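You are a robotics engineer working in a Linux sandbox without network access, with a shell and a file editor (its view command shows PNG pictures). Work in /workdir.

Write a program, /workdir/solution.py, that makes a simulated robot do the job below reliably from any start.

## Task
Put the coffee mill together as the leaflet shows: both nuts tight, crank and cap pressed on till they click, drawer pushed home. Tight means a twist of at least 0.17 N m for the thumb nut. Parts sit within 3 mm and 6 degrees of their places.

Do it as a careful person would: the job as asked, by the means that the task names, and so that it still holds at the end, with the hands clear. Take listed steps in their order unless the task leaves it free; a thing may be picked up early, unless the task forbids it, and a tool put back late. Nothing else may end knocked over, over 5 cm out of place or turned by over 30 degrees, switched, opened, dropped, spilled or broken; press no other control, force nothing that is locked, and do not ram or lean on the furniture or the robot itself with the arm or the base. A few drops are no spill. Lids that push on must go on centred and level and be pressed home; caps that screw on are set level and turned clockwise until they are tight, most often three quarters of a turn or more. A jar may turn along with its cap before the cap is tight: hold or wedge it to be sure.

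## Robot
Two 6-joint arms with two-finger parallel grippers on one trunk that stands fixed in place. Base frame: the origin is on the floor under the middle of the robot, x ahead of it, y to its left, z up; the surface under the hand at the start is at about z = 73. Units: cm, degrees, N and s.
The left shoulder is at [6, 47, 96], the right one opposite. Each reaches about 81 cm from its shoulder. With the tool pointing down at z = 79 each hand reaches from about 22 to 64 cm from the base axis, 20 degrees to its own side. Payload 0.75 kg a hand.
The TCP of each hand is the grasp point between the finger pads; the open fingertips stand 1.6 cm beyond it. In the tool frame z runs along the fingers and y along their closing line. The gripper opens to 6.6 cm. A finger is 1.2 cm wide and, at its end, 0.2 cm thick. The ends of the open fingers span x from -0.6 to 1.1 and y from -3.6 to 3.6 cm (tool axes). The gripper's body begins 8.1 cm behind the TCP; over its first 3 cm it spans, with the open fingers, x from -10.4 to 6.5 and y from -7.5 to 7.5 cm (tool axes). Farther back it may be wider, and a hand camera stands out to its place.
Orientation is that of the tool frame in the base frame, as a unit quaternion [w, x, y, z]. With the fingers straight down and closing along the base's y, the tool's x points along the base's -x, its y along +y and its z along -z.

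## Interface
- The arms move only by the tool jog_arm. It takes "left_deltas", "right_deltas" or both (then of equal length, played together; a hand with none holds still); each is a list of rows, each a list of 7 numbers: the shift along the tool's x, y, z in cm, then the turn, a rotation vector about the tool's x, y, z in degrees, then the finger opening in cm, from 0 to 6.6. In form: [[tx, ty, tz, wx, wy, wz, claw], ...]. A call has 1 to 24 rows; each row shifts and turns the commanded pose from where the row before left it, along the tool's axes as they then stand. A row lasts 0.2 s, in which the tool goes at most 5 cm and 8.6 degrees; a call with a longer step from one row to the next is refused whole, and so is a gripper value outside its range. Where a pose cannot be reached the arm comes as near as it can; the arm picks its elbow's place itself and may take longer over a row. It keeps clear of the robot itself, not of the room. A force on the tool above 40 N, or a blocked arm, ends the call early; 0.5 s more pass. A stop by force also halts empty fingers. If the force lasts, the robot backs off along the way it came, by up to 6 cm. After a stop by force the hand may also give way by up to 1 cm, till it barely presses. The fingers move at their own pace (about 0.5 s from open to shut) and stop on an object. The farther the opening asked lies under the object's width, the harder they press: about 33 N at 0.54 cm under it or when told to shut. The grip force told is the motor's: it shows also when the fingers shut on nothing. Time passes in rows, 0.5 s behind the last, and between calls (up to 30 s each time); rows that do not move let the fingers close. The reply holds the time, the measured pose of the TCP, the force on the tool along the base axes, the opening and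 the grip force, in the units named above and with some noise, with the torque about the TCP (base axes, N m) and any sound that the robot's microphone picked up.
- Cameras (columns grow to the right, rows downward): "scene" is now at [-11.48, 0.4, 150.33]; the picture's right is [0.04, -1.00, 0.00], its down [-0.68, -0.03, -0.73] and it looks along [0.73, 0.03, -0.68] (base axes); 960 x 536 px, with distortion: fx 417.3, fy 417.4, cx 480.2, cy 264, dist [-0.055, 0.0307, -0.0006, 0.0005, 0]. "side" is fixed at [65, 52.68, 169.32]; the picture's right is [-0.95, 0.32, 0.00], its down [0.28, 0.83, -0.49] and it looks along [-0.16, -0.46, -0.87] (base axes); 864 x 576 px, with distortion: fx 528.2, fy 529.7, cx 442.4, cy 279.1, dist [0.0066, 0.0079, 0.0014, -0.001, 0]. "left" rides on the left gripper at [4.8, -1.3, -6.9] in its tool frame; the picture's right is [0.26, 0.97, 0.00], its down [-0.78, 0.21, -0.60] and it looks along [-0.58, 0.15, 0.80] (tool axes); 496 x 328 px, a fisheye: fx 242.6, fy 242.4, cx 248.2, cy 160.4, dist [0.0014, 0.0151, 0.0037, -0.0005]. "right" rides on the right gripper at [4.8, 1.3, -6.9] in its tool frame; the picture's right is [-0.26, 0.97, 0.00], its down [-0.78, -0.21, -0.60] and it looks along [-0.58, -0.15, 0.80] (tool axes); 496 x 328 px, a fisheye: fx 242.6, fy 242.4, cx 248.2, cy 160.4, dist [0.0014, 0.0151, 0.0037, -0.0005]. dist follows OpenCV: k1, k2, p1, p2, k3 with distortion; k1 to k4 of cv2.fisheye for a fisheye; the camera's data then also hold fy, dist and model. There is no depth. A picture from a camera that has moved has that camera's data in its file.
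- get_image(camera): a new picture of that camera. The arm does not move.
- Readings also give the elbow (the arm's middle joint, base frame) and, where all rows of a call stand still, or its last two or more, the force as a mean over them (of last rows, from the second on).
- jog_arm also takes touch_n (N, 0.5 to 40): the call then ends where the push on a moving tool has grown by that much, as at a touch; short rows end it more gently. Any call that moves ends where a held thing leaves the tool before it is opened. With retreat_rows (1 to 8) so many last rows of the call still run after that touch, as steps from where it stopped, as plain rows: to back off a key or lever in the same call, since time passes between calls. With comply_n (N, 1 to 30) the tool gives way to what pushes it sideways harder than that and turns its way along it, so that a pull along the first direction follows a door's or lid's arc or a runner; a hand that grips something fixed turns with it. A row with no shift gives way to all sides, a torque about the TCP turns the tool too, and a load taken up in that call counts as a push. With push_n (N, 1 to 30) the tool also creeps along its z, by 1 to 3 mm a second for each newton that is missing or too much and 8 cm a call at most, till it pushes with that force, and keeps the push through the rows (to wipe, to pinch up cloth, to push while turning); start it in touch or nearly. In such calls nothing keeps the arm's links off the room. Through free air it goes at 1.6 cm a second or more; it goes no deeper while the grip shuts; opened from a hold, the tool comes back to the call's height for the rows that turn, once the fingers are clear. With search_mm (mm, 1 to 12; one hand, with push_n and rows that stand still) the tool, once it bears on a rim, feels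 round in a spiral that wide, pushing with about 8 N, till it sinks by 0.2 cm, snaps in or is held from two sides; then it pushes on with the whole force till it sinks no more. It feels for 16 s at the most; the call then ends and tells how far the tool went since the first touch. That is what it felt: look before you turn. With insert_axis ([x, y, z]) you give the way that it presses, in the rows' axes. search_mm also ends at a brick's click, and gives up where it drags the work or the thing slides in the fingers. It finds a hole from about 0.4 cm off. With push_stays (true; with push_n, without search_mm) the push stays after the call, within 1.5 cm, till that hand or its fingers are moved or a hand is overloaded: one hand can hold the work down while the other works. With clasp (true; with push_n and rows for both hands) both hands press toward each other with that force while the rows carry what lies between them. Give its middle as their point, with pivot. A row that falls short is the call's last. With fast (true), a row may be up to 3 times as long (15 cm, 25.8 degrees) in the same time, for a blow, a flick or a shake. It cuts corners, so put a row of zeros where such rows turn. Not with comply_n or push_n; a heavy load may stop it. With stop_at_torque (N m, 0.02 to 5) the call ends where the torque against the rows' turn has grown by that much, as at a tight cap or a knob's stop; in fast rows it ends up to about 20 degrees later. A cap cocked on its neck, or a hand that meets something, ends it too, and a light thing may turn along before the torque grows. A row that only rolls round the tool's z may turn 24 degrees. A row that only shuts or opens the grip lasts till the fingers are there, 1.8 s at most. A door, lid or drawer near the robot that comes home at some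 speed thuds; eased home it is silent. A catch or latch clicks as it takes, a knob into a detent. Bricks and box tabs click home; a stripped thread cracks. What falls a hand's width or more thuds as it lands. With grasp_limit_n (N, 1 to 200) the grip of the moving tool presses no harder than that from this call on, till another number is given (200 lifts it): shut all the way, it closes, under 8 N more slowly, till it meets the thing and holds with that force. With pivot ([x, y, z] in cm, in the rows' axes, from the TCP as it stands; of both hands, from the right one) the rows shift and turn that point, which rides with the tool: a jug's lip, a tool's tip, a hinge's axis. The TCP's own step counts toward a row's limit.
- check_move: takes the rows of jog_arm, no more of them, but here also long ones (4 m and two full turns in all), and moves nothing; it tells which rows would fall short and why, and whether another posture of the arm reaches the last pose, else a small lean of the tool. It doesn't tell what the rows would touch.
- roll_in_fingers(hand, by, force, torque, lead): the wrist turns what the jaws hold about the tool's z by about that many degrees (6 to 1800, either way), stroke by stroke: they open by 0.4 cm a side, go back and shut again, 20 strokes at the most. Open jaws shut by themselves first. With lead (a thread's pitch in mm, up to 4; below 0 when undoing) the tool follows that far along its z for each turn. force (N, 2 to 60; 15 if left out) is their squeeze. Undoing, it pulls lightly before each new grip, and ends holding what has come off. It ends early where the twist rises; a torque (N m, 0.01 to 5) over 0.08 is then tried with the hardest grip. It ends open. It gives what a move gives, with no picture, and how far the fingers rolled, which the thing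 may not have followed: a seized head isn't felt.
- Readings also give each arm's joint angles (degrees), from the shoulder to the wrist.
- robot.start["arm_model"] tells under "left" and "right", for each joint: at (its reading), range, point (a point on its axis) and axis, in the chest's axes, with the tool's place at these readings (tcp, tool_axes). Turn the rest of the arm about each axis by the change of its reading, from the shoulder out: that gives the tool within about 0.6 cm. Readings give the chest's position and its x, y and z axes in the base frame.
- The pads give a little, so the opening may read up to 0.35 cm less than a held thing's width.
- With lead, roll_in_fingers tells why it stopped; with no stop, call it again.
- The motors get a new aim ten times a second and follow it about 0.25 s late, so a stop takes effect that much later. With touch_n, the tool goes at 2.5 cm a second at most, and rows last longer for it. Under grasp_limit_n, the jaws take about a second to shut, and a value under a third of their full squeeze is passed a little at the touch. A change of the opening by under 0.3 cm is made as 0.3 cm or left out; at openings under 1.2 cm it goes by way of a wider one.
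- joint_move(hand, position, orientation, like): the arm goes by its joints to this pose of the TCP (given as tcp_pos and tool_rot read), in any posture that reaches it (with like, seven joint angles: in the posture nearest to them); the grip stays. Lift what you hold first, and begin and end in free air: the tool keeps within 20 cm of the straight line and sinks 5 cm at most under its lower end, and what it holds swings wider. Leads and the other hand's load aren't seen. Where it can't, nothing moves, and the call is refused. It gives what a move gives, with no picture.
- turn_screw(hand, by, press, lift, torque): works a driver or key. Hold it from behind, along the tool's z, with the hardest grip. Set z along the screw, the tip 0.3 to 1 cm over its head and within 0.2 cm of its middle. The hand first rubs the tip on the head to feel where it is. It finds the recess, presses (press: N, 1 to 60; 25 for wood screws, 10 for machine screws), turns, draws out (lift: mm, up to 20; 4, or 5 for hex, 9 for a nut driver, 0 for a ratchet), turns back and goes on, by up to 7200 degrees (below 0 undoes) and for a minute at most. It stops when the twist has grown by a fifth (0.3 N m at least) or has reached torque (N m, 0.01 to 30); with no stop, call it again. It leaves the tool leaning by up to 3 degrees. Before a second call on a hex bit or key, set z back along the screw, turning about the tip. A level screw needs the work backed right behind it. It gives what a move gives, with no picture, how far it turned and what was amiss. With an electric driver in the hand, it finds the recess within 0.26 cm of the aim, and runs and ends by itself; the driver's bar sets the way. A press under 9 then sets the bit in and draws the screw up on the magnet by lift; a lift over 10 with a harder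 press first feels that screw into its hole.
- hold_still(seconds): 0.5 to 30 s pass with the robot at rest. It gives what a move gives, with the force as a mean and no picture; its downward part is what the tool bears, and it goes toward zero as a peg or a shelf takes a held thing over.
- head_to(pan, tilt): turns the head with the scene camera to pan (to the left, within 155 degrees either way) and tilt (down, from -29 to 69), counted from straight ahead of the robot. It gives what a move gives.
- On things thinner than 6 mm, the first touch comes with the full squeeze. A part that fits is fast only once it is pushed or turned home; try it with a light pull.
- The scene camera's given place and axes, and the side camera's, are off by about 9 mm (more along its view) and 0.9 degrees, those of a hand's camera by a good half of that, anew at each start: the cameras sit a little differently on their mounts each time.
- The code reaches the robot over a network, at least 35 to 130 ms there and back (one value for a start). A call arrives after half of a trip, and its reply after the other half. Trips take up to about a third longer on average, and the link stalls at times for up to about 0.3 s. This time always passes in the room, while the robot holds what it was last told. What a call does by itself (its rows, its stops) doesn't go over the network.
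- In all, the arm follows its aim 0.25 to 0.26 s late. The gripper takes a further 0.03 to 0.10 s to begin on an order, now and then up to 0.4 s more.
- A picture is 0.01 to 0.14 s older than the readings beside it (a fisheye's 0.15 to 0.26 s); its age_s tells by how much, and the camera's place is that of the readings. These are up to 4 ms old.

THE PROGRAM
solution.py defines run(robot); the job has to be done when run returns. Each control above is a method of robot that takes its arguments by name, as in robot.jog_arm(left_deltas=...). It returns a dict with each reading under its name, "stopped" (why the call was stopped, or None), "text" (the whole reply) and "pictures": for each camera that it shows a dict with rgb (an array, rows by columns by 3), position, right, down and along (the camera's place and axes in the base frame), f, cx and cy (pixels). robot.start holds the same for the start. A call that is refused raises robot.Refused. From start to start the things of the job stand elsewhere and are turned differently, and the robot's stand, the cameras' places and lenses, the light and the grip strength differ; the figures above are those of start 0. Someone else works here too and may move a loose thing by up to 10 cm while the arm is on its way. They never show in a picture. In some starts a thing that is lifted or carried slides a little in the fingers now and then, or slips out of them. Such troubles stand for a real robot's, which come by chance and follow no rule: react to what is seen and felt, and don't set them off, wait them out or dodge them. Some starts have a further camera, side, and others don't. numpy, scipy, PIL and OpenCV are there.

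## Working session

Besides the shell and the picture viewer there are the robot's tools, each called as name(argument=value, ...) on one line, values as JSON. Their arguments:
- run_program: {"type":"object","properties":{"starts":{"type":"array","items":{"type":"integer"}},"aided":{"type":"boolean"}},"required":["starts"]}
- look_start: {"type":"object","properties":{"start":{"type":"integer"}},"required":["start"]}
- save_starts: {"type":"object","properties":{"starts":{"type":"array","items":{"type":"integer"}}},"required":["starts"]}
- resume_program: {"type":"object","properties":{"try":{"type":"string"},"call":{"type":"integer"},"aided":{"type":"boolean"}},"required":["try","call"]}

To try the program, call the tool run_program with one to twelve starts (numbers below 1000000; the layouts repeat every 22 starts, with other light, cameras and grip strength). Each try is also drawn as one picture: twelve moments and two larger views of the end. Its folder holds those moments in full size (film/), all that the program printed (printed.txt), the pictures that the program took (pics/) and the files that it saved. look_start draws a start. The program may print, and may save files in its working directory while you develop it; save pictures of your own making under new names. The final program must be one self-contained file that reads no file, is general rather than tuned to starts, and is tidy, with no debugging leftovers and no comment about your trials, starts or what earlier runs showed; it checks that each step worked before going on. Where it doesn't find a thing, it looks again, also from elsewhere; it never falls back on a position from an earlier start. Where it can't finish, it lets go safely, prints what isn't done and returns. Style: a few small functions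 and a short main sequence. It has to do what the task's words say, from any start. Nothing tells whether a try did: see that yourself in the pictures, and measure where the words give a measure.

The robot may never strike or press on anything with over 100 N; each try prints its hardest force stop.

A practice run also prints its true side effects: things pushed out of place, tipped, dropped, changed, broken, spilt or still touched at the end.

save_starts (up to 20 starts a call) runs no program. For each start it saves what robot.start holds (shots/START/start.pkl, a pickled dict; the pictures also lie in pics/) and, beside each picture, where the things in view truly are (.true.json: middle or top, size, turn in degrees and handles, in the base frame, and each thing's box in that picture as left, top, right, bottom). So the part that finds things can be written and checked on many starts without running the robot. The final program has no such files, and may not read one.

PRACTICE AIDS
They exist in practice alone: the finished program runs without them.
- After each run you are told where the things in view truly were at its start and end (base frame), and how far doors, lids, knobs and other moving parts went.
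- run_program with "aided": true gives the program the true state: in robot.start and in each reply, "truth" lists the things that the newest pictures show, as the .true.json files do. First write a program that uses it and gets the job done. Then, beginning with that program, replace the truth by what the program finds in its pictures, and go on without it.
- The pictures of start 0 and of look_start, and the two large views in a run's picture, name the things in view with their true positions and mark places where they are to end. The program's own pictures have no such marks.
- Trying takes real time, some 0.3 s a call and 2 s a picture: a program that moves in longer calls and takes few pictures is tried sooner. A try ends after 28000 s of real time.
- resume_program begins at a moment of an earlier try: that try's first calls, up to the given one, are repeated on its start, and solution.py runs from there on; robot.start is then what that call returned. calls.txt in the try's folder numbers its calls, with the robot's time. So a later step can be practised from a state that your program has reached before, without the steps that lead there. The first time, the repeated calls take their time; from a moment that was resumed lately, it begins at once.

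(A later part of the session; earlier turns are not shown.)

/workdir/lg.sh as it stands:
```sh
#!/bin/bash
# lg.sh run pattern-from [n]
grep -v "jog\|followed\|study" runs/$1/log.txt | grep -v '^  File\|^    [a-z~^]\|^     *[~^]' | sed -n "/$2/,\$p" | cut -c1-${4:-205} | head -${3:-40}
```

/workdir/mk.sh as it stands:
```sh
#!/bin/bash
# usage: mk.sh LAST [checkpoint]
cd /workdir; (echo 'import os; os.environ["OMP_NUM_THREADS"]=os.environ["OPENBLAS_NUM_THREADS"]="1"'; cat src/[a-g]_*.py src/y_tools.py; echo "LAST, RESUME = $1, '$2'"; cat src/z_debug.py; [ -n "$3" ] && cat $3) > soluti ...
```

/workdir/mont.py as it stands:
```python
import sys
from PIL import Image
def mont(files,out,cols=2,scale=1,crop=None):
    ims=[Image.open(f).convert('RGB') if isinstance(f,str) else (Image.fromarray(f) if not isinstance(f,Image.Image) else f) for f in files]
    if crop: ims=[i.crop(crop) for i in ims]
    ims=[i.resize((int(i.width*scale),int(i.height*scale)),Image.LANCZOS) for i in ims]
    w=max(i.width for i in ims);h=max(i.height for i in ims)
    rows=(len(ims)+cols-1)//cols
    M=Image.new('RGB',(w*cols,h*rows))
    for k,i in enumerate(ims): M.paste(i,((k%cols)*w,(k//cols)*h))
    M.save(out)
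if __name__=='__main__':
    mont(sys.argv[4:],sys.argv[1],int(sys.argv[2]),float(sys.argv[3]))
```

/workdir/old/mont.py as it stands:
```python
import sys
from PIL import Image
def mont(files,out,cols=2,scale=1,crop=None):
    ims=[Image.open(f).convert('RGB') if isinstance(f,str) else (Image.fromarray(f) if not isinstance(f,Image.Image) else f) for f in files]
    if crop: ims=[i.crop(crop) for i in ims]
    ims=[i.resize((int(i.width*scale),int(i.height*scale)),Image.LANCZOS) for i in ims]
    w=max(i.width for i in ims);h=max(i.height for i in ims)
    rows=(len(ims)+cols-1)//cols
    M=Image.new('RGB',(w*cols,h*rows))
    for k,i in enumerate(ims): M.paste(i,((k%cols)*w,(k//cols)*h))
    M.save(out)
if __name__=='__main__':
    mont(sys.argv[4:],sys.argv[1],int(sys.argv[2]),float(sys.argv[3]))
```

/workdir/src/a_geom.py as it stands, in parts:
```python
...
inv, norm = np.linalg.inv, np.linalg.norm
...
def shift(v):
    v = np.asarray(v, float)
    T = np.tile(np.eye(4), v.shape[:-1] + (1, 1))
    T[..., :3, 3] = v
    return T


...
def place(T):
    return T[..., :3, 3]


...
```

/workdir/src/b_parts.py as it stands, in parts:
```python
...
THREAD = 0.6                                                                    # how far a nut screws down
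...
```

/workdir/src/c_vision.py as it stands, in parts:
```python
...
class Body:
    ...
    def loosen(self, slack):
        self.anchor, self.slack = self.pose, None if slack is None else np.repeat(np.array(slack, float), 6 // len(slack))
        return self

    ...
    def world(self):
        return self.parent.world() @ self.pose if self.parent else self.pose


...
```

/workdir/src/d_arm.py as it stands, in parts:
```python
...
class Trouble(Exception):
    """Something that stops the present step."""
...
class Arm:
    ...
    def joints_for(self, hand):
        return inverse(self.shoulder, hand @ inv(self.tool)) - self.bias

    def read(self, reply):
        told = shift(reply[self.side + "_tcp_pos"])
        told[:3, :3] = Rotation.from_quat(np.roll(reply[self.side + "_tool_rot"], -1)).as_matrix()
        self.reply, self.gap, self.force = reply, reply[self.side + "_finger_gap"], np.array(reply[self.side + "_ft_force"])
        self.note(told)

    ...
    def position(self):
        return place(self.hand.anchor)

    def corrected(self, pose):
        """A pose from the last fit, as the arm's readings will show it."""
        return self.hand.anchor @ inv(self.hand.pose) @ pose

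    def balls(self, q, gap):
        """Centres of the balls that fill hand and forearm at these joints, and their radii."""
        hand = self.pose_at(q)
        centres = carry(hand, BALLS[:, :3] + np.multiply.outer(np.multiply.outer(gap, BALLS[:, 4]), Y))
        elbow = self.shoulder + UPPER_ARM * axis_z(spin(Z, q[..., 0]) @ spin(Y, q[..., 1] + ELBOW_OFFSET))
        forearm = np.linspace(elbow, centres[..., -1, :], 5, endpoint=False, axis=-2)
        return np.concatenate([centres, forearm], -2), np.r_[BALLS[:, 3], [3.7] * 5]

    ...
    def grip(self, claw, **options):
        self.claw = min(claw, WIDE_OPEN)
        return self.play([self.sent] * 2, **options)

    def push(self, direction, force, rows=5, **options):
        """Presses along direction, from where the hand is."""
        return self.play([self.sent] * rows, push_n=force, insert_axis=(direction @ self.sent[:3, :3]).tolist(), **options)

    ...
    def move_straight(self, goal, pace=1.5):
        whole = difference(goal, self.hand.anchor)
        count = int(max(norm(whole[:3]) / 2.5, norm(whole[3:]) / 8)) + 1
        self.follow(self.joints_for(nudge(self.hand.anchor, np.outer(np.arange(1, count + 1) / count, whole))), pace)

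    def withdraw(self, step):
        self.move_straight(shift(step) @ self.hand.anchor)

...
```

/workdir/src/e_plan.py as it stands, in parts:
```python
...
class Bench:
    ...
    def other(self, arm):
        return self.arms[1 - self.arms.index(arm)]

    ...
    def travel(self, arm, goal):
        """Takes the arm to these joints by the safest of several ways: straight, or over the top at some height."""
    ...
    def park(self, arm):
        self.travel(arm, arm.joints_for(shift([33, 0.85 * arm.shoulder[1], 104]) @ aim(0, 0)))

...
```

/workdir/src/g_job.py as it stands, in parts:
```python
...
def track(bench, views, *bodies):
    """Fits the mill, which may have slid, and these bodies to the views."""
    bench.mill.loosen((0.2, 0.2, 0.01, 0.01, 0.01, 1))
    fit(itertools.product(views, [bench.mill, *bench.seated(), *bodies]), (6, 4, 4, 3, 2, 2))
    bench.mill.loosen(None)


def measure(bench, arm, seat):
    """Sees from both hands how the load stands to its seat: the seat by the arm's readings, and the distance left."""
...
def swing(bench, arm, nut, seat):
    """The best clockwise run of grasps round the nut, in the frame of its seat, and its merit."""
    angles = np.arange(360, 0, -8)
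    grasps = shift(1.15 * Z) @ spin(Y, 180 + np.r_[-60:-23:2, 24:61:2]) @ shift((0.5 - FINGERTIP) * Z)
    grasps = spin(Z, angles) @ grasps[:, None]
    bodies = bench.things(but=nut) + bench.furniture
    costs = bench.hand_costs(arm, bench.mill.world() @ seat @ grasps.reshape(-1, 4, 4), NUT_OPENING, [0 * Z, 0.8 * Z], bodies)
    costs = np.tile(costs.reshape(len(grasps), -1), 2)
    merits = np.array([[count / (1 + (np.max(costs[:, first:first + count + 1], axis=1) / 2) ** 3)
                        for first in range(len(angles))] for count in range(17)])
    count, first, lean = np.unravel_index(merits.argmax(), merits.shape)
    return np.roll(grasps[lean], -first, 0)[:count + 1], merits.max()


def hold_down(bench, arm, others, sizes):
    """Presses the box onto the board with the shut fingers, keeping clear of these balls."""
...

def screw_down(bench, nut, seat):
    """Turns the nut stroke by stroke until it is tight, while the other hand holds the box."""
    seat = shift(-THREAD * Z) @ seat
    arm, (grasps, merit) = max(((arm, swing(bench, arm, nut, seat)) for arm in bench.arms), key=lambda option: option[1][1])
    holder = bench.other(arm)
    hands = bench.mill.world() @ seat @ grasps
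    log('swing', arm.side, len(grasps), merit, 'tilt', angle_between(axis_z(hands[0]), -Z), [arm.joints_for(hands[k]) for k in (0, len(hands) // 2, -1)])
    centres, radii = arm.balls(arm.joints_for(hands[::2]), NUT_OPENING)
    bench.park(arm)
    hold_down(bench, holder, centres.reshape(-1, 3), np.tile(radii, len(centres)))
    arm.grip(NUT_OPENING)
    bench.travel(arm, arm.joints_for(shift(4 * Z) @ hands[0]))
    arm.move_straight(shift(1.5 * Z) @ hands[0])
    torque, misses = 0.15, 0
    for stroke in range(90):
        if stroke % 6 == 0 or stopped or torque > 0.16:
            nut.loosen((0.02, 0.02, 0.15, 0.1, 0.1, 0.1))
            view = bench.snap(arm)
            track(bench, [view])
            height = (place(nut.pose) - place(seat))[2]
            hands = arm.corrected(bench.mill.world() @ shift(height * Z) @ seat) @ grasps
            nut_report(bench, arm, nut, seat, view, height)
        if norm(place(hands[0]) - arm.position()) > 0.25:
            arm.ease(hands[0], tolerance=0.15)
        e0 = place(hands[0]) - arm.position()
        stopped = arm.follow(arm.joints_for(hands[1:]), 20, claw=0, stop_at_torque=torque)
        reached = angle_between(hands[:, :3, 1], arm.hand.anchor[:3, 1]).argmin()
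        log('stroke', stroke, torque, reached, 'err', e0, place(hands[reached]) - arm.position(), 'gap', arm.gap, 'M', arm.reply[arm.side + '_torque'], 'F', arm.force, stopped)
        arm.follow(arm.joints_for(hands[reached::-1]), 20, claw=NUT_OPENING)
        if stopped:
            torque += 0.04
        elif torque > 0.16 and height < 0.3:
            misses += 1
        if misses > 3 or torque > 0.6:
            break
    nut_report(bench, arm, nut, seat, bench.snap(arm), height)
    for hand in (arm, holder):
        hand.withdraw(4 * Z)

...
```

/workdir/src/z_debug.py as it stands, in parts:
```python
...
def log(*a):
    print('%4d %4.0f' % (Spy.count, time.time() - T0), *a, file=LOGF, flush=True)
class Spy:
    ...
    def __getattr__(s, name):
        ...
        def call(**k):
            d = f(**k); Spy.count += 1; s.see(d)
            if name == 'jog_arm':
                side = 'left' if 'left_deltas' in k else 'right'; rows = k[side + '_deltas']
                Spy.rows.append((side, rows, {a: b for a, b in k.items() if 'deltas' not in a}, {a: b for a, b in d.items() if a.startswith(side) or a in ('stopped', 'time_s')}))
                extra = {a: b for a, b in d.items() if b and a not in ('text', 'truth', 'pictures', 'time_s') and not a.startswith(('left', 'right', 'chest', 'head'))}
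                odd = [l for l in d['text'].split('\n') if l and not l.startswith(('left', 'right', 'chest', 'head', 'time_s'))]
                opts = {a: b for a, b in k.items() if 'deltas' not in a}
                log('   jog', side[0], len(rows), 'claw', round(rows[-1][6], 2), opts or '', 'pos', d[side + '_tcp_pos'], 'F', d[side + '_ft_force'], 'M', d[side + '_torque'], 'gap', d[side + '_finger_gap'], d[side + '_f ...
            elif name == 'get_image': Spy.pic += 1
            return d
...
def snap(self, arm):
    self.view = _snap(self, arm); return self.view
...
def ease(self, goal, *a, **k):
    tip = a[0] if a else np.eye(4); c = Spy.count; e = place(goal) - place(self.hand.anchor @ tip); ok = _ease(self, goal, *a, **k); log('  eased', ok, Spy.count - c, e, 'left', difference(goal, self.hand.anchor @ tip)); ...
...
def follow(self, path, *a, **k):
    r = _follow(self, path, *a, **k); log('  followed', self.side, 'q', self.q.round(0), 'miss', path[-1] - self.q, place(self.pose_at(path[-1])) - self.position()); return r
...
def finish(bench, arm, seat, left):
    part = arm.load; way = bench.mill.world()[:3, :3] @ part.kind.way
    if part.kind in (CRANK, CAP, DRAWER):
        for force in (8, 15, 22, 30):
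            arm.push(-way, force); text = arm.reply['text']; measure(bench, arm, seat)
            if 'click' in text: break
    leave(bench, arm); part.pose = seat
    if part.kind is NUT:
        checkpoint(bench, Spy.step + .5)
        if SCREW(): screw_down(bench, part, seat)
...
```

resume_program(try="023_start2", call=376, aided=true)

```text
start 2: the program ran to its end; ended at 1106 s after 218 calls; force stops 0; side effects: none; picture: runs/026_start2/film.png
truly, at the start (base frame, cm): burr spindle middle [66.4, 23.8, 79.5], turned 142.0 degrees; burr ring middle [52.8, 24.7, 75.3], turned 73.0 degrees; bean hopper middle [54.5, -14.5, 77.2], turned 0.0 degrees; hopper lid middle [67.0, -23.7, 75.4], turned 80.0 degrees; setting collar middle [42.4, -12.7, 75.1], turned -35.0 degrees; grounds drawer middle [39.8, 4.0, 76.1], turned -26.0 degrees; thumb nut middle [53.2, -27.4, 75.3], turned -16.0 degrees; thumb nut middle [62.3, -29.7, 75.3], turned -167.0 degrees; mill crank middle [55.3, 38.6, 74.6], turned -14.0 degrees; spindle cap middle [49.6, -9.0, 75.4], turned -130.0 degrees; mill box middle [55.5, 0.5, 79.1], turned -90.0 degrees; coffee mill board middle [54.5, 0.5, 73.7], turned -90.0 degrees
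truly, at the end (base frame, cm): burr spindle middle [56.2, -0.2, 87.1], turned 121.0 degrees; burr ring middle [56.1, -0.1, 83.6], turned -35.0 degrees; bean hopper middle [56.2, -0.2, 84.8], turned -43.0 degrees; hopper lid middle [67.1, -23.7, 75.4], turned 80.0 degrees; setting collar middle [42.5, -12.7, 75.1], turned -35.0 degrees; grounds drawer middle [39.6, 4.0, 76.0], turned -24.0 degrees; thumb nut middle [51.6, 3.9, 83.9], turned -66.0 degrees; thumb nut middle [60.8, -4.5, 83.3], turned 151.0 degrees; mill crank middle [55.3, 38.6, 74.6], turned -14.0 degrees; spindle cap middle [49.7, -9.0, 75.4], turned -130.0 degrees; mill box middle [56.2, -0.3, 79.1], turned -88.0 degrees; coffee mill board middle [54.6, 0.5, 73.7], turned -90.0 degrees; coffee mill leaflet middle [81.7, 18.9, 86.3], turned -87.0 degrees
w_down
    _sd(*a); checkpoint(a[0], 5); raise Trouble('enough')
                                  ^^^^^^^^^^^^^^^^^^^^^^^
<run_path>.Trouble: enough
```

```bash
cd /workdir; grep -v "jog\|followed" runs/026_start2/log.txt | cut -c1-230 > v/l.txt; grep "nut height" v/l.txt | head -12; tail -36 v/l.txt; grep -c eased v/l.txt; grep '!!' runs/026_start2/log.txt | cut -c1-400 | head -5
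```

```text
 394   23   nut height 0.76 sup 0.80 true [60.0, -4.1, 83.9] -169.0 0 box [55.7, 0.4, 79.1] -90.0 mill [ 0.28 -0.25 -0.87]
 410   70   nut height 0.68 sup 0.78 true [60.2, -4.1, 83.8] 1.0 0 box [55.8, 0.3, 79.1] -89.0 mill [ 0.39 -0.31  0.21]
 423  118   nut height 0.64 sup 0.79 true [60.3, -4.2, 83.8] 170.0 0 box [55.8, 0.2, 79.1] -89.0 mill [ 0.45 -0.38  0.58]
 436  164   nut height 0.59 sup 0.79 true [60.3, -4.2, 83.7] -11.0 0 box [55.8, 0.2, 79.1] -89.0 mill [ 0.45 -0.38  0.92]
 449  209   nut height 0.56 sup 0.82 true [60.3, -4.2, 83.7] 167.0 0 box [55.8, 0.1, 79.1] -89.0 mill [ 0.49 -0.43  0.92]
 462  253   nut height 0.52 sup 0.82 true [60.4, -4.2, 83.6] -18.0 0 box [55.9, 0.1, 79.1] -89.0 mill [ 0.53 -0.49  1.09]
 475  301   nut height 0.47 sup 0.81 true [60.4, -4.2, 83.6] 153.0 0 box [55.9, 0.1, 79.1] -89.0 mill [ 0.58 -0.51  1.18]
 488  347   nut height 0.42 sup 0.80 true [60.5, -4.3, 83.5] -38.0 0 box [56.0, 0.0, 79.1] -89.0 mill [ 0.62 -0.56  1.41]
 501  393   nut height 0.38 sup 0.80 true [60.5, -4.3, 83.5] 139.0 0 box [56.0, 0.0, 79.1] -88.0 mill [ 0.65 -0.57  1.78]
 514  440   nut height 0.32 sup 0.81 true [60.5, -4.3, 83.4] -40.0 0 box [56.0, 0.0, 79.1] -88.0 mill [ 0.68 -0.61  1.65]
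 527  491   nut height 0.28 sup 0.83 true [60.6, -4.3, 83.4] 140.0 0 box [56.1, -0.1, 79.1] -88.0 mill [ 0.72 -0.63  2.03]
 540  555   nut height 0.23 sup 0.81 true [60.7, -4.3, 83.3] -39.0 0 box [56.1, -0.1, 79.1] -88.0 mill [ 0.77 -0.68  2.37]
 545  581 stroke 68 0.15 4 err [-0.01 -0.03  0.02] [0.17 0.01 0.19] gap 2.34 M [0.0, -0.07, 0.24] F [ 5.   1.6 -5.5] None
 547  590 stroke 69 0.15 4 err [ 0.08 -0.06  0.  ] [0.15 0.01 0.12] gap 2.34 M [-0.07, 0.0, 0.29] F [ 6.8  2.7 -7.1] None
 549  597 stroke 70 0.15 4 err [ 0.02 -0.    0.02] [0.15 0.03 0.12] gap 2.34 M [0.01, 0.02, 0.42] F [ 6.5  2.6 -6.7] None
 551  605 stroke 71 0.15 4 err [ 0.01 -0.05  0.02] [ 0.13 -0.08  0.06] gap 2.37 M [0.05, 0.0, 0.14] F [ 10.8   6.2 -10.6] None
 553  608   nut height 0.19 sup 0.82 true [60.7, -4.4, 83.3] 159.0 0 box [56.1, -0.2, 79.1] -88.0 mill [ 0.78 -0.74  2.26]
 554  613 stroke 72 0.15 4 err [-0.01  0.07  0.07] [ 0.16 -0.06  0.11] gap 2.37 M [0.15, 0.07, 0.35] F [11.2  6.7 -9.7] None
 556  621 stroke 73 0.15 4 err [0.02 0.01 0.03] [ 0.14 -0.07  0.14] gap 2.37 M [0.09, 0.04, 0.43] F [ 11.5   6.4 -10. ] None
 558  627 stroke 74 0.15 4 err [ 0.02  0.03 -0.04] [ 0.13 -0.09  0.06] gap 2.37 M [0.05, 0.02, 0.45] F [11.1  7.5 -8.9] None
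 560  633 stroke 75 0.15 4 err [0.   0.03 0.01] [ 0.12 -0.09  0.03] gap 2.37 M [0.02, 0.01, 0.43] F [10.9  5.8 -8.8] None
 562  640 stroke 76 0.15 4 err [ 0.02 -0.02 -0.05] [ 0.12 -0.11  0.09] gap 2.37 M [-0.01, -0.01, 0.38] F [14.1  9.8 -9.9] None
 564  646 stroke 77 0.15 4 err [-0.01 -0.04 -0.01] [ 0.12 -0.03  0.12] gap 2.37 M [-0.03, 0.01, 0.41] F [11.1  7.2 -8.6] None
 566  649   nut height 0.18 sup 0.82 true [60.7, -4.4, 83.3] 156.0 0 box [56.1, -0.2, 79.1] -88.0 mill [ 0.8  -0.75  2.13]
 567  653 stroke 78 0.15 4 err [-0.    0.11  0.08] [ 0.07 -0.11  0.1 ] gap 2.37 M [0.0, -0.03, 0.43] F [12.   5.8 -8.9] None
 569  661 stroke 79 0.15 4 err [-0.01 -0.06  0.02] [ 0.1  -0.08  0.13] gap 2.37 M [0.03, 0.0, 0.42] F [12.3  6.3 -9.4] None
 571  669 stroke 80 0.15 4 err [-0.04  0.02 -0.04] [ 0.14 -0.    0.09] gap 2.37 M [-0.03, -0.04, 0.44] F [11.2  6.5 -8.2] None
 573  677 stroke 81 0.15 4 err [-0.02  0.01 -0.06] [ 0.09 -0.08  0.07] gap 2.37 M [0.0, 0.02, 0.4] F [11.6  5.8 -8.4] None
 575  685 stroke 82 0.15 4 err [-0.05  0.    0.01] [ 0.09 -0.04  0.08] gap 2.37 M [0.04, -0.01, 0.45] F [ 14.    7.8 -10.2] None
 577  692 stroke 83 0.15 4 err [-0.01  0.02 -0.05] [ 0.11 -0.01  0.08] gap 2.37 M [-0.12, 0.04, 0.37] F [ 12.5   7.7 -10.3] None
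 579  696   nut height 0.20 sup 0.81 true [60.7, -4.5, 83.3] 154.0 0 box [56.2, -0.2, 79.1] -88.0 mill [ 0.85 -0.78  2.31]
 580  699 stroke 84 0.15 4 err [0.09 0.02 0.03] [ 0.14 -0.11  0.09] gap 2.37 M [-0.05, 0.07, 0.57] F [13.3  8.9 -9.7] None
 582  705 stroke 85 0.15 4 err [-0.01 -0.01  0.03] [ 0.1  -0.11  0.12] gap 2.37 M [0.03, 0.12, 0.59] F [13.8  9.  -9.6] None
 584  712 stroke 86 0.15 4 err [ 0.   -0.01  0.05] [ 0.12 -0.06  0.18] gap 2.37 M [0.01, 0.06, 0.49] F [ 14.1   8.8 -10.5] None
 586  722 stroke 87 0.15 4 err [0.04 0.1  0.  ] [ 0.11 -0.08  0.08] gap 2.37 M [0.0, -0.01, 0.45] F [12.6  7.7 -9.9] None
 588  729 stroke 88 0.15 4 err [-0.04 -0.01 -0.01] [ 0.09 -0.08  0.05] gap 2.37 M [0.02, 0.16, 0.6] F [15.2  9.3 -9.4] None
 590  736 stroke 89 0.15 4 err [ 0.02 -0.03  0.01] [0.15 0.01 0.11] gap 2.37 M [0.13, 0.12, 0.61] F [13.4  9.3 -9.9] None
 592  741   nut height 0.20 sup 0.81 true [60.8, -4.5, 83.3] 151.0 0 box [56.2, -0.3, 79.1] -88.0 mill [ 0.85 -0.78  2.31]
 594  745 CHECKPOINT 5 call 594
 594  745 Traceback (most recent call last):
  File "solution.py", line 1411, in run
    screw_down(bench, min(bench.seated(), key=lambda p: norm(place(p.pose) - place(seat))), seat)
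    ~~~~~~~~~~^^^^^^^^^^^^^^^^^^^^^^^^^^^^^^^^^^^^^^^^^^^^^^^^^^^^^^^^^^^^^^^^^^^^^^^^^^^^^^^^^^^
  File "solution.py", line 1422, in screw_down
    _sd(*a); checkpoint(a[0], 5); raise Trouble('enough')
                                  ^^^^^^^^^^^^^^^^^^^^^^^
<run_path>.Trouble: enough

2
```

```bash
cd /workdir; python3 - <<'E'
p='src/g_job.py';s=open(p).read()
s=s[:s.index('def screw_down')]+'''def screw_down(bench, nut, seat):
    """Turns the nut stroke by stroke, while the other hand holds the box, until the twist shows that it is tight."""
    seat = shift(-THREAD * Z) @ seat
    arm, (grasps, _) = max(((arm, swing(bench, arm, nut, seat)) for arm in bench.arms), key=lambda option: option[1][1])
    holder, hands = bench.other(arm), bench.mill.world() @ seat @ grasps
    centres, radii = arm.balls(arm.joints_for(hands[::2]), NUT_OPENING)
    bench.park(arm)
    hold_down(bench, holder, centres.reshape(-1, 3), np.tile(radii, len(centres)))
    arm.grip(NUT_OPENING)
    bench.travel(arm, arm.joints_for(shift(4 * Z) @ hands[0]))
    arm.move_straight(shift(1.5 * Z) @ hands[0])
    twists, tight = [], False
    while not tight and len(twists) * SWING_STEP * (len(grasps) - 1) < 10 * 360:
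        if len(twists) % 5 == 0:
            track(bench, [bench.snap(arm)], nut.loosen((0.02, 0.02, 0.15, 0.1, 0.1, 0.1)))
            height = np.clip((place(nut.pose) - place(seat))[2], 0, THREAD)
            hands = arm.corrected(bench.mill.world() @ shift(height * Z) @ seat) @ grasps
        if norm(place(hands[0]) - arm.position()) > 0.25:
            arm.ease(hands[0], tolerance=0.15)
        arm.follow(arm.joints_for(hands[1:]), 20, claw=0)
        twists.append(arm.reply[arm.side + "_torque"][2])
        arm.follow(arm.joints_for(hands[-2::-1]), 20, claw=NUT_OPENING)
        tight = height < 0.4 and np.sum(np.array(twists[-5:]) - np.percentile(twists, 30) > TIGHT) >= 3
    for hand in (arm, holder):
        hand.withdraw(4 * Z)
    if not tight:
        raise Trouble("the thumb nut did not come tight")


NUT_OPENING, SWING_STEP, TIGHT = 3.4, 8, 0.2
'''
s=s.replace("np.arange(360, 0, -8)","np.arange(360, 0, -SWING_STEP)")
open(p,'w').write(s)
p='src/z_debug.py';s=open(p).read()
s=s.replace("arm.push(-way, force); text = arm.reply['text']; measure(bench, arm, seat)","arm.push(-way, force); text = arm.reply['text']; log('PUSHED', force); measure(bench, arm, seat)")
open(p,'w').write(s)
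E
./mk.sh 10 /workdir/runs/023_start2/ck_6.pkl
```

```text
1408 solution.py
```

resume_program(try="023_start2", call=453, aided=true)

```text
start 2: the program ran to its end; ended at 843 s after 173 calls; force stops 2, the hardest at 40 N; side effects: none; picture: runs/027_start2/film.png
truly, at the start (base frame, cm): burr spindle middle [66.4, 23.8, 79.5], turned 142.0 degrees; burr ring middle [52.8, 24.7, 75.3], turned 73.0 degrees; bean hopper middle [54.5, -14.5, 77.2], turned 0.0 degrees; hopper lid middle [67.0, -23.7, 75.4], turned 80.0 degrees; setting collar middle [42.4, -12.7, 75.1], turned -35.0 degrees; grounds drawer middle [39.8, 4.0, 76.1], turned -26.0 degrees; thumb nut middle [53.2, -27.4, 75.3], turned -16.0 degrees; thumb nut middle [62.3, -29.7, 75.3], turned -167.0 degrees; mill crank middle [55.3, 38.6, 74.6], turned -14.0 degrees; spindle cap middle [49.6, -9.0, 75.4], turned -130.0 degrees; mill box middle [55.5, 0.5, 79.1], turned -90.0 degrees; coffee mill board middle [54.5, 0.5, 73.7], turned -90.0 degrees
truly, at the end (base frame, cm): burr spindle middle [55.7, 0.2, 87.1], turned 131.0 degrees; burr ring middle [55.7, 0.3, 83.6], turned -38.0 degrees; bean hopper middle [55.7, 0.3, 84.8], turned -46.0 degrees; hopper lid middle [55.7, 0.2, 87.7], turned 95.0 degrees; setting collar middle [55.7, 0.1, 89.2], turned -1.0 degrees; grounds drawer middle [39.8, 4.0, 76.0], turned -26.0 degrees; thumb nut middle [51.3, 4.8, 83.9], turned -69.0 degrees; thumb nut middle [60.0, -4.1, 83.9], turned -169.0 degrees; mill crank middle [56.8, -3.6, 91.4], turned -74.0 degrees; spindle cap middle [49.6, -9.0, 75.4], turned -130.0 degrees; mill box middle [55.7, 0.4, 79.1], turned -90.0 degrees; coffee mill board middle [54.5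, 0.5, 73.7], turned -90.0 degrees; coffee mill leaflet middle [81.7, 18.9, 86.3], turned -87.0 degrees
solution.py", line 1017, in pick
    raise Trouble(f"the fingers missed the {part.kind.name}")
<run_path>.Trouble: the fingers missed the spindle cap
```

```bash
cd /workdir; ./lg.sh 027_start2 "CHECKPOINT 6 " 80 240;  grep '!!' runs/027_start2/log.txt | cut -c1-400 | head
```

```text
 453   45 CHECKPOINT 6 call 453
 462   51   locate setting collar sup 0.82 [ 42.36 -12.42  75.32] tilt 0.7@171 yaw -34.4 err [-0.09 -0.11  0.28] true tilt 0 [array([ 0.09, -0.12,  0.01, -0.05, -0.04, -0.03]), array([-0.09,  0.12, -0.02,  0.04,  0.04,  0.02])]
 462   52 > pick right setting collar tilt 61 az -22 v depth 0.90
 478   60   eased True 7 [ 0.02  0.06 -1.15] left [-0.09 -0.08 -0.06 -0.12  0.15 -0.14]
 481   64 > insert 
 484   68 > pass_gate 3.48
 489   74   measure setting collar off [-0.1  -0.15  4.73  0.47 -0.83 -0.16] sup 0.73 box 0.86 moved [-0.01 -0.01 -0.77] hand [-0.01  0.03  0.06] mill [ 0.07 -0.1  -0.02] true [0.3, -0.2, 19.4, 2] est [-0.11 -0.16 19.42]
 492   75   eased True 3 [ 0.11  0.14 -0.9 ] left [ 0.    0.02 -0.06 -0.08 -0.03  0.03]
 494   76   measure setting collar off [ 0.05 -0.04  3.83 -0.18  0.48  0.06] sup 0.75 box 0.56 moved [0.   0.01 0.27] hand [0.02 0.14 0.01] mill [ 0.02  0.02 -0.09] true [0.3, -0.1, 18.6, 1] est [ 0.05 -0.04 18.53]
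 500   80   eased True 6 [-0.05  0.03 -0.85] left [ 0.06 -0.09  0.19  0.1  -0.08 -0.18]
 502   83   measure setting collar off [ 0.15  0.11  2.73 -0.4   0.12 -0.36] sup 0.70 box 0.65 moved [ 0.01 -0.01  0.38] hand [ 0.18  0.16 -0.05] mill [-0.11 -0.01  0.29] true [0.2, 0.1, 17.5, 2] est [ 0.16  0.11 17.42]
 502   83 > pass_gate 1.28
 506   85   measure setting collar off [ 0.18  0.08  2.64 -0.57  0.03 -0.22] sup 0.68 box 0.72 moved [-0.01  0.   -0.21] hand [ 0.22  0.1  -0.06] mill [-0.11 -0.08 -0.01] true [0.1, 0.0, 17.5, 2] est [ 0.18  0.09 17.33]
 510   87   eased True 4 [-0.18 -0.08 -1.01] left [-0.02  0.04 -0.07  0.1   0.15  0.01]
 512   89   measure setting collar off [-0.07 -0.04  1.77 -0.27 -0.18  0.26] sup 0.68 box 0.78 moved [-0.    0.01  0.01] hand [ 0.21  0.08 -0.01] mill [-0.11 -0.09 -0.19] true [-0.1, -0.1, 16.5, 2] est [-0.07 -0.04 16.47]
 518   92   eased True 6 [ 0.07  0.05 -0.99] left [-0.05  0.03 -0.03  0.11  0.1  -0.01]
 520   93   measure setting collar off [-0.11 -0.03  0.89  0.09 -0.29  0.06] sup 0.70 box 0.63 moved [-0.03  0.05 -0.39] hand [0.13 0.12 0.06] mill [-0.05 -0.05 -0.22] true [-0.1, -0.1, 15.6, 2] est [-0.12 -0.03 15.58]
 525   98   eased False 5 [ 0.12  0.03 -1.19] left [-0.08 -0.07 -0.31 -0.22  0.36  0.14]
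 527   99   measure setting collar off [ 0.14 -0.01  0.01  0.39  0.07  0.01] sup 0.73 box 0.92 moved [0.01 0.   0.4 ] hand [0.18 0.01 0.04] mill [-0.08 -0.09 -0.22] true [0.0, 0.0, 14.7, 2] est [ 0.14 -0.01 14.7 ]
 527   99 > release 
 529  101 CHECKPOINT 7 call 529
 536  107   locate mill crank sup 0.68 [51.3  39.8  73.48] tilt 1.6@-91 yaw -13.3 err [ 0.17 -0.23 -0.04] true tilt 0 [array([-0.02,  0.15, -0.  ,  0.18,  0.01, -0.02]), array([ 0.02, -0.14,  0.  , -0.17, -0.  , -0.03])]
 536  107 > pick left mill crank tilt 37 az 33 v depth 0.45
 547  112   eased True 5 [-0.01  0.06 -1.1 ] left [-0.06  0.03 -0.06 -0.07 -0.16 -0.09]
 550  114 > insert 
 553  120 > pass_gate 2.2
 559  126   measure mill crank off [-0.21  0.07  3.62 -1.41 -1.06 -0.55] sup 0.45 box 0.64 moved [ 0.02 -0.04 -0.04] hand [-0.17 -0.04 -0.03] mill [-0.01 -0.25 -0.19] true [0.1, -3.5, 20.7, 0] est [-0.27 -3.66 20.77]
 565  128   eased True 6 [ 0.19 -0.07 -1.07] left [ 0.1   0.05  0.23 -0.34 -0.08  0.32]
 567  130   measure mill crank off [-0.19 -0.07  2.3  -0.71  0.05 -0.71] sup 0.47 box 0.65 moved [ 0.05 -0.16 -0.56] hand [-0.16 -0.05 -0.13] mill [ 0.01 -0.25 -0.21] true [0.2, -3.7, 19.3, 2] est [-0.23 -3.82 19.4 ]
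 571  132   eased True 4 [ 0.17  0.08 -0.6 ] left [ 0.14 -0.03  0.19 -0.1  -0.24 -0.16]
 573  134   measure mill crank off [ 0.15 -0.17  1.41 -0.41 -0.13  0.52] sup 0.42 box 0.61 moved [ 0.02 -0.14 -1.58] hand [-0.04 -0.11 -0.22] mill [-0.13 -0.19 -0.36] true [0.3, -3.7, 18.4, 3] est [ 0.19 -3.93 18.48]
 580  142   eased False 7 [-0.15  0.18 -1.71] left [-0.07  0.13 -0.25  0.37  0.54 -0.05]
 582  144   measure mill crank off [ 0.14 -0.15  0.04 -3.58 -3.64  1.09] sup 0.45 box 0.60 moved [ 0.02 -0.27 -3.18] hand [ 0.03 -0.1  -0.24] mill [-0.17 -0.13 -0.88] true [0.3, -3.7, 17.2, 2] est [ 0.1  -3.81 17.32]
 583  146 PUSHED 8
 585  147   measure mill crank off [ 0.18 -0.17  0.01 -3.29 -3.84  2.06] sup 0.46 box 0.60 moved [ 0.02 -0.24 -2.43] hand [ 0.02 -0.1  -0.24] mill [-0.19 -0.13 -0.95] true [0.3, -3.7, 17.2, 2] est [ 0.2  -3.84 17.28]
 586  150 PUSHED 15
 588  151   measure mill crank off [ 0.28 -0.21 -0.02 -2.9  -3.39  2.76] sup 0.46 box 0.61 moved [ 0.01 -0.2  -2.43] hand [-0.02 -0.09 -0.25] mill [-0.15 -0.2  -0.56] true [0.5, -3.8, 17.1, 1] est [ 0.36 -3.89 17.22]
 589  154 PUSHED 22
 591  156   measure mill crank off [ 0.2  -0.22  0.37 -3.58 -3.28  1.76] sup 0.39 box 0.64 moved [ 0.03 -0.14 -0.89] hand [-0.07 -0.08 -0.04] mill [-0.03 -0.3  -0.16] true [0.9, -4.0, 17.0, 2] est [ 0.22 -3.88 17.66]
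 592  158 PUSHED 30
 594  159   measure mill crank off [ 0.37 -0.26  0.18 -1.58 -2.85  1.98] sup 0.43 box 0.57 moved [0.   0.05 0.98] hand [-0.11 -0.12 -0.01] mill [ 0.04 -0.45 -0.32] true [1.1, -4.1, 16.9, 3] est [ 0.41 -3.98 17.34]
 594  159 > release 
 596  163 CHECKPOINT 8 call 596
 608  172   locate spindle cap sup 0.81 [49.62 -8.52 74.89] tilt 3.0@5 yaw -129.3 err [ 0.08  0.02 -0.14] true tilt 0 [array([ 0.04,  0.11,  0.08,  0.03, -0.06,  0.04]), array([-0.04, -0.11, -0.07, -0.07,  0.03,  0.01])]
 609  173 > pick right spindle cap tilt 45 az 3 ^ depth 0.45
 624  182   eased False 7 [-0.01 -0.01 -1.13] left [-0.11 -0.12 -0.3  -0.33  0.37 -0.12]
 626  184 Traceback (most recent call last):
<run_path>.Trouble: the fingers missed the spindle cap

 548  112    jog l 2 claw 0.0 {'grasp_limit_n': 200} pos [51.38, 38.72, 74.96] F [-0.9, 0.1, 1.0] M [0.01, 0.04, 0.11] gap 1.86 33.7 !!['stops so far: 1, the hardest at 40 N', 'stopped in row 1 (left hand): the force on the tool passed its limit at 40 N (the readings are from after the stop); the commanded pose is now the measured one']
 549  113    jog l 10 claw 0.0  pos [51.82, 38.5, 79.49] F [7.6, -2.1, -8.0] M [-0.1, 0.02, -0.13] gap 1.86 33.3 !!['stops so far: 1, the hardest at 40 N']
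 551  116    jog l 10 claw 0.0  pos [50.59, 38.93, 91.45] F [8.2, -4.4, -4.7] M [0.15, 0.05, 0.11] gap 1.86 33.6 !!['stops so far: 1, the hardest at 40 N']
 552  118    jog l 24 claw 0.0  pos [58.34, 13.7, 95.43] F [-10.1, 8.3, -1.7] M [0.15, 0.04, 0.03] gap 1.86 32.9 !!['stops so far: 1, the hardest at 40 N']
 553  120    jog l 11 claw 0.0  pos [54.89, 0.38, 97.31] F [-14.5, 13.1, -4.5] M [-0.08, -0.2, 0.03] gap 1.86 33.0 !!['stops so far: 1, the hardest at 40 N']
 554  120    jog r 2 claw 6.6  pos [33.46, -40.86, 103.42] F [-5.4, -1.5, -3.0] M [0.15, -0.25, 0.0] gap 6.57 0.1 !!['stops so far: 1, the hardest at 40 N']
 555  122    jog r 20 claw 6.6  pos [44.59, -9.26, 112.26] F [-4.3, -6.6, -1.2] M [0.0, 0.03, -0.29] gap 6.57 0.0 !!['stops so far: 1, the hardest at 40 N']
 556  124    jog r 10 claw 6.6  pos [48.26, -3.56, 94.61] F [-4.7, -6.4, 1.6] M [-0.04, -0.09, -0.09] gap 6.57 0.1 !!['stops so far: 1, the hardest at 40 N']
 557  124    jog l 5 claw 0.0  pos [54.97, 0.41, 95.45] F [1.8, -2.6, 3.5] M [0.19, 0.13, -0.03] gap 1.86 33.1 !!['stops so far: 1, the hardest at 40 N']
 560  126    jog l 1 claw 0.0  pos [55.03, 0.44, 94.9] F [-13.5, 13.8, -3.5] M [-0.17, -0.07, -0.02] gap 1.86 32.6 !!['stops so far: 1, the hardest at 40 N']
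```

```bash
cd /workdir; sed -i "s/if l and not l.startswith(('left', 'right', 'chest', 'head', 'time_s'))/if l and not l.startswith(('left', 'right', 'chest', 'head', 'time_s', 'stops so far'))/" src/z_debug.py; sed "s/'stops so far: [^']*'//" runs/027_start2/log.txt | grep -E '^ (54[3-9]|57[4-9]|58[0-9]|59[0-6]|61[5-9]|62[0-6]) ' | grep jog | cut -c1-330; python3 mont.py v/a.png 2 0.75 runs/027_start2/o_0559_measure.jpg runs/027_start2/o_0573_measure.jpg runs/027_start2/o_0582_measure.jpg runs/027_start2/o_0594_measure.jpg
```

```text
 543  111    jog l 1 claw 3.44  pos [51.3, 38.86, 75.58] F [-6.8, 2.0, 4.7] M [0.16, 0.02, 0.18] gap 3.39 0.0 
 544  111    jog l 1 claw 3.44  pos [51.32, 38.84, 75.23] F [-5.3, 2.0, 4.3] M [0.15, 0.01, 0.17] gap 3.39 0.0 
 545  111    jog l 1 claw 3.44  pos [51.33, 38.84, 74.98] F [-3.6, 1.4, 3.8] M [0.18, -0.03, 0.17] gap 3.39 0.1 
 546  112    jog l 1 claw 3.44  pos [51.37, 38.82, 74.91] F [-2.3, 0.7, 3.2] M [0.17, 0.02, 0.17] gap 3.39 0.1 
 547  112    jog l 1 claw 3.44  pos [51.29, 38.82, 74.82] F [-4.3, 1.2, 4.7] M [0.08, -0.08, -0.06] gap 3.39 0.0 
 548  112    jog l 2 claw 0.0 {'grasp_limit_n': 200} pos [51.38, 38.72, 74.96] F [-0.9, 0.1, 1.0] M [0.01, 0.04, 0.11] gap 1.86 33.7 !![, 'stopped in row 1 (left hand): the force on the tool passed its limit at 40 N (the readings are from after the stop); the commanded pose is now the measured one']
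 549  113    jog l 10 claw 0.0  pos [51.82, 38.5, 79.49] F [7.6, -2.1, -8.0] M [-0.1, 0.02, -0.13] gap 1.86 33.3 !![]
 574  136    jog l 1 claw 0.0  pos [55.09, 0.3, 92.92] F [-10.1, 9.0, -1.3] M [-0.21, -0.2, 0.0] gap 1.86 34.0 !![]
 575  137    jog l 1 claw 0.0  pos [55.1, 0.29, 92.33] F [10.0, -10.9, 5.3] M [0.0, 0.12, 0.01] gap 1.86 33.3 !![]
 576  138    jog l 1 claw 0.0  pos [55.03, 0.26, 92.09] F [9.0, -8.5, 4.9] M [-0.07, 0.15, -0.02] gap 1.86 33.6 !![]
 577  139    jog l 1 claw 0.0  pos [55.03, 0.22, 91.96] F [6.1, -6.0, 4.9] M [-0.01, 0.2, -0.05] gap 1.86 32.4 !![]
 578  140    jog l 1 claw 0.0  pos [55.04, 0.17, 91.89] F [9.1, -10.0, 8.6] M [0.09, 0.31, 0.02] gap 1.86 32.4 !![]
 579  141    jog l 1 claw 0.0  pos [55.06, 0.16, 91.89] F [7.5, -7.2, 9.4] M [0.13, 0.28, -0.01] gap 1.86 33.5 !![]
 580  142    jog l 1 claw 0.0  pos [55.08, 0.15, 91.88] F [11.3, -10.5, 10.5] M [0.16, 0.3, 0.03] gap 1.86 32.4 !![]
 583  146    jog l 5 claw 0.0 {'push_n': 8, 'insert_axis': [0.5455666416955676, -0.09969180581273482, 0.8321169288764733]} pos [55.09, 0.14, 91.88] F [10.4, -9.3, 10.3] M [0.14, 0.26, 0.01] gap 1.86 33.0 !![]
 586  150    jog l 5 claw 0.0 {'push_n': 15, 'insert_axis': [0.5612465148595474, -0.10175470058487042, 0.8213697891126089]} pos [55.23, 0.07, 91.84] F [7.8, -8.0, 13.5] M [0.08, 0.33, 0.02] gap 1.86 33.2 !![]
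 589  154    jog l 5 claw 0.0 {'push_n': 22, 'insert_axis': [0.5776953367440288, -0.10345764664105728, 0.8096694469076214]} pos [55.45, -0.12, 91.82] F [5.1, -5.0, 20.3] M [0.11, 0.31, 0.02] gap 1.86 32.6 !![]
 592  158    jog l 5 claw 0.0 {'push_n': 30, 'insert_axis': [0.5990710236130109, -0.10599712477650838, 0.7936488632930621]} pos [55.6, -0.2, 91.61] F [-4.2, 4.0, 28.4] M [-0.11, 0.18, -0.04] gap 1.86 32.9 !!['heard: snap', ]
 595  161    jog l 2 claw 3.44  pos [55.53, -0.09, 90.28] F [8.5, -9.3, 2.0] M [0.11, 0.22, 0.0] gap 3.48 0.3 !![, 'stopped in row 1 (left hand): the force on the tool passed its limit at 40 N (the readings are from after the stop); the commanded pose is now the measured one']
 596  162    jog l 6 claw 3.44  pos [55.55, -0.15, 95.76] F [0.1, -0.8, -4.7] M [-0.13, -0.11, 0.0] gap 3.45 0.1 !![]
 616  177    jog r 8 claw 3.2  pos [48.91, -8.26, 76.96] F [-4.5, -5.6, 4.3] M [-0.05, 0.01, -0.16] gap 3.18 0.1 !![]
 618  178    jog r 1 claw 3.2  pos [48.95, -8.3, 76.67] F [-4.9, -6.8, 4.1] M [0.02, 0.03, 0.08] gap 3.18 0.1 !![]
 619  178    jog r 1 claw 3.2  pos [48.96, -8.3, 76.34] F [-4.4, -6.8, 4.9] M [0.21, 0.17, 0.12] gap 3.18 0.1 !![]
 620  178    jog r 1 claw 3.2  pos [48.91, -8.24, 76.1] F [-4.1, -6.5, 5.3] M [0.21, 0.12, 0.08] gap 3.18 0.1 !![]
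 621  179    jog r 1 claw 3.2  pos [48.94, -8.19, 76.09] F [-5.5, -8.0, 5.5] M [0.23, 0.11, 0.14] gap 3.15 0.0 !![]
 622  180    jog r 1 claw 3.2  pos [48.95, -8.15, 76.08] F [-5.2, -5.9, 8.8] M [0.17, 0.1, 0.08] gap 3.15 0.1 !![]
 623  181    jog r 1 claw 3.2  pos [48.96, -8.15, 76.08] F [-3.8, -4.8, 7.2] M [0.1, -0.1, 0.0] gap 3.15 0.1 !![]
 624  182    jog r 1 claw 3.2  pos [48.97, -8.14, 76.09] F [-4.7, -6.7, 10.0] M [0.24, 0.09, 0.16] gap 3.15 0.0 !![]
 625  183    jog r 2 claw 3.2  pos [48.98, -8.14, 76.09] F [-5.5, -6.5, 9.8] M [0.3, 0.11, 0.19] gap 3.15 0.0 !![]
 626  184    jog r 8 claw 3.2  pos [48.89, -8.05, 79.96] F [7.0, 8.1, -7.2] M [0.12, 0.0, 0.26] gap 3.18 0.2 !![]
```

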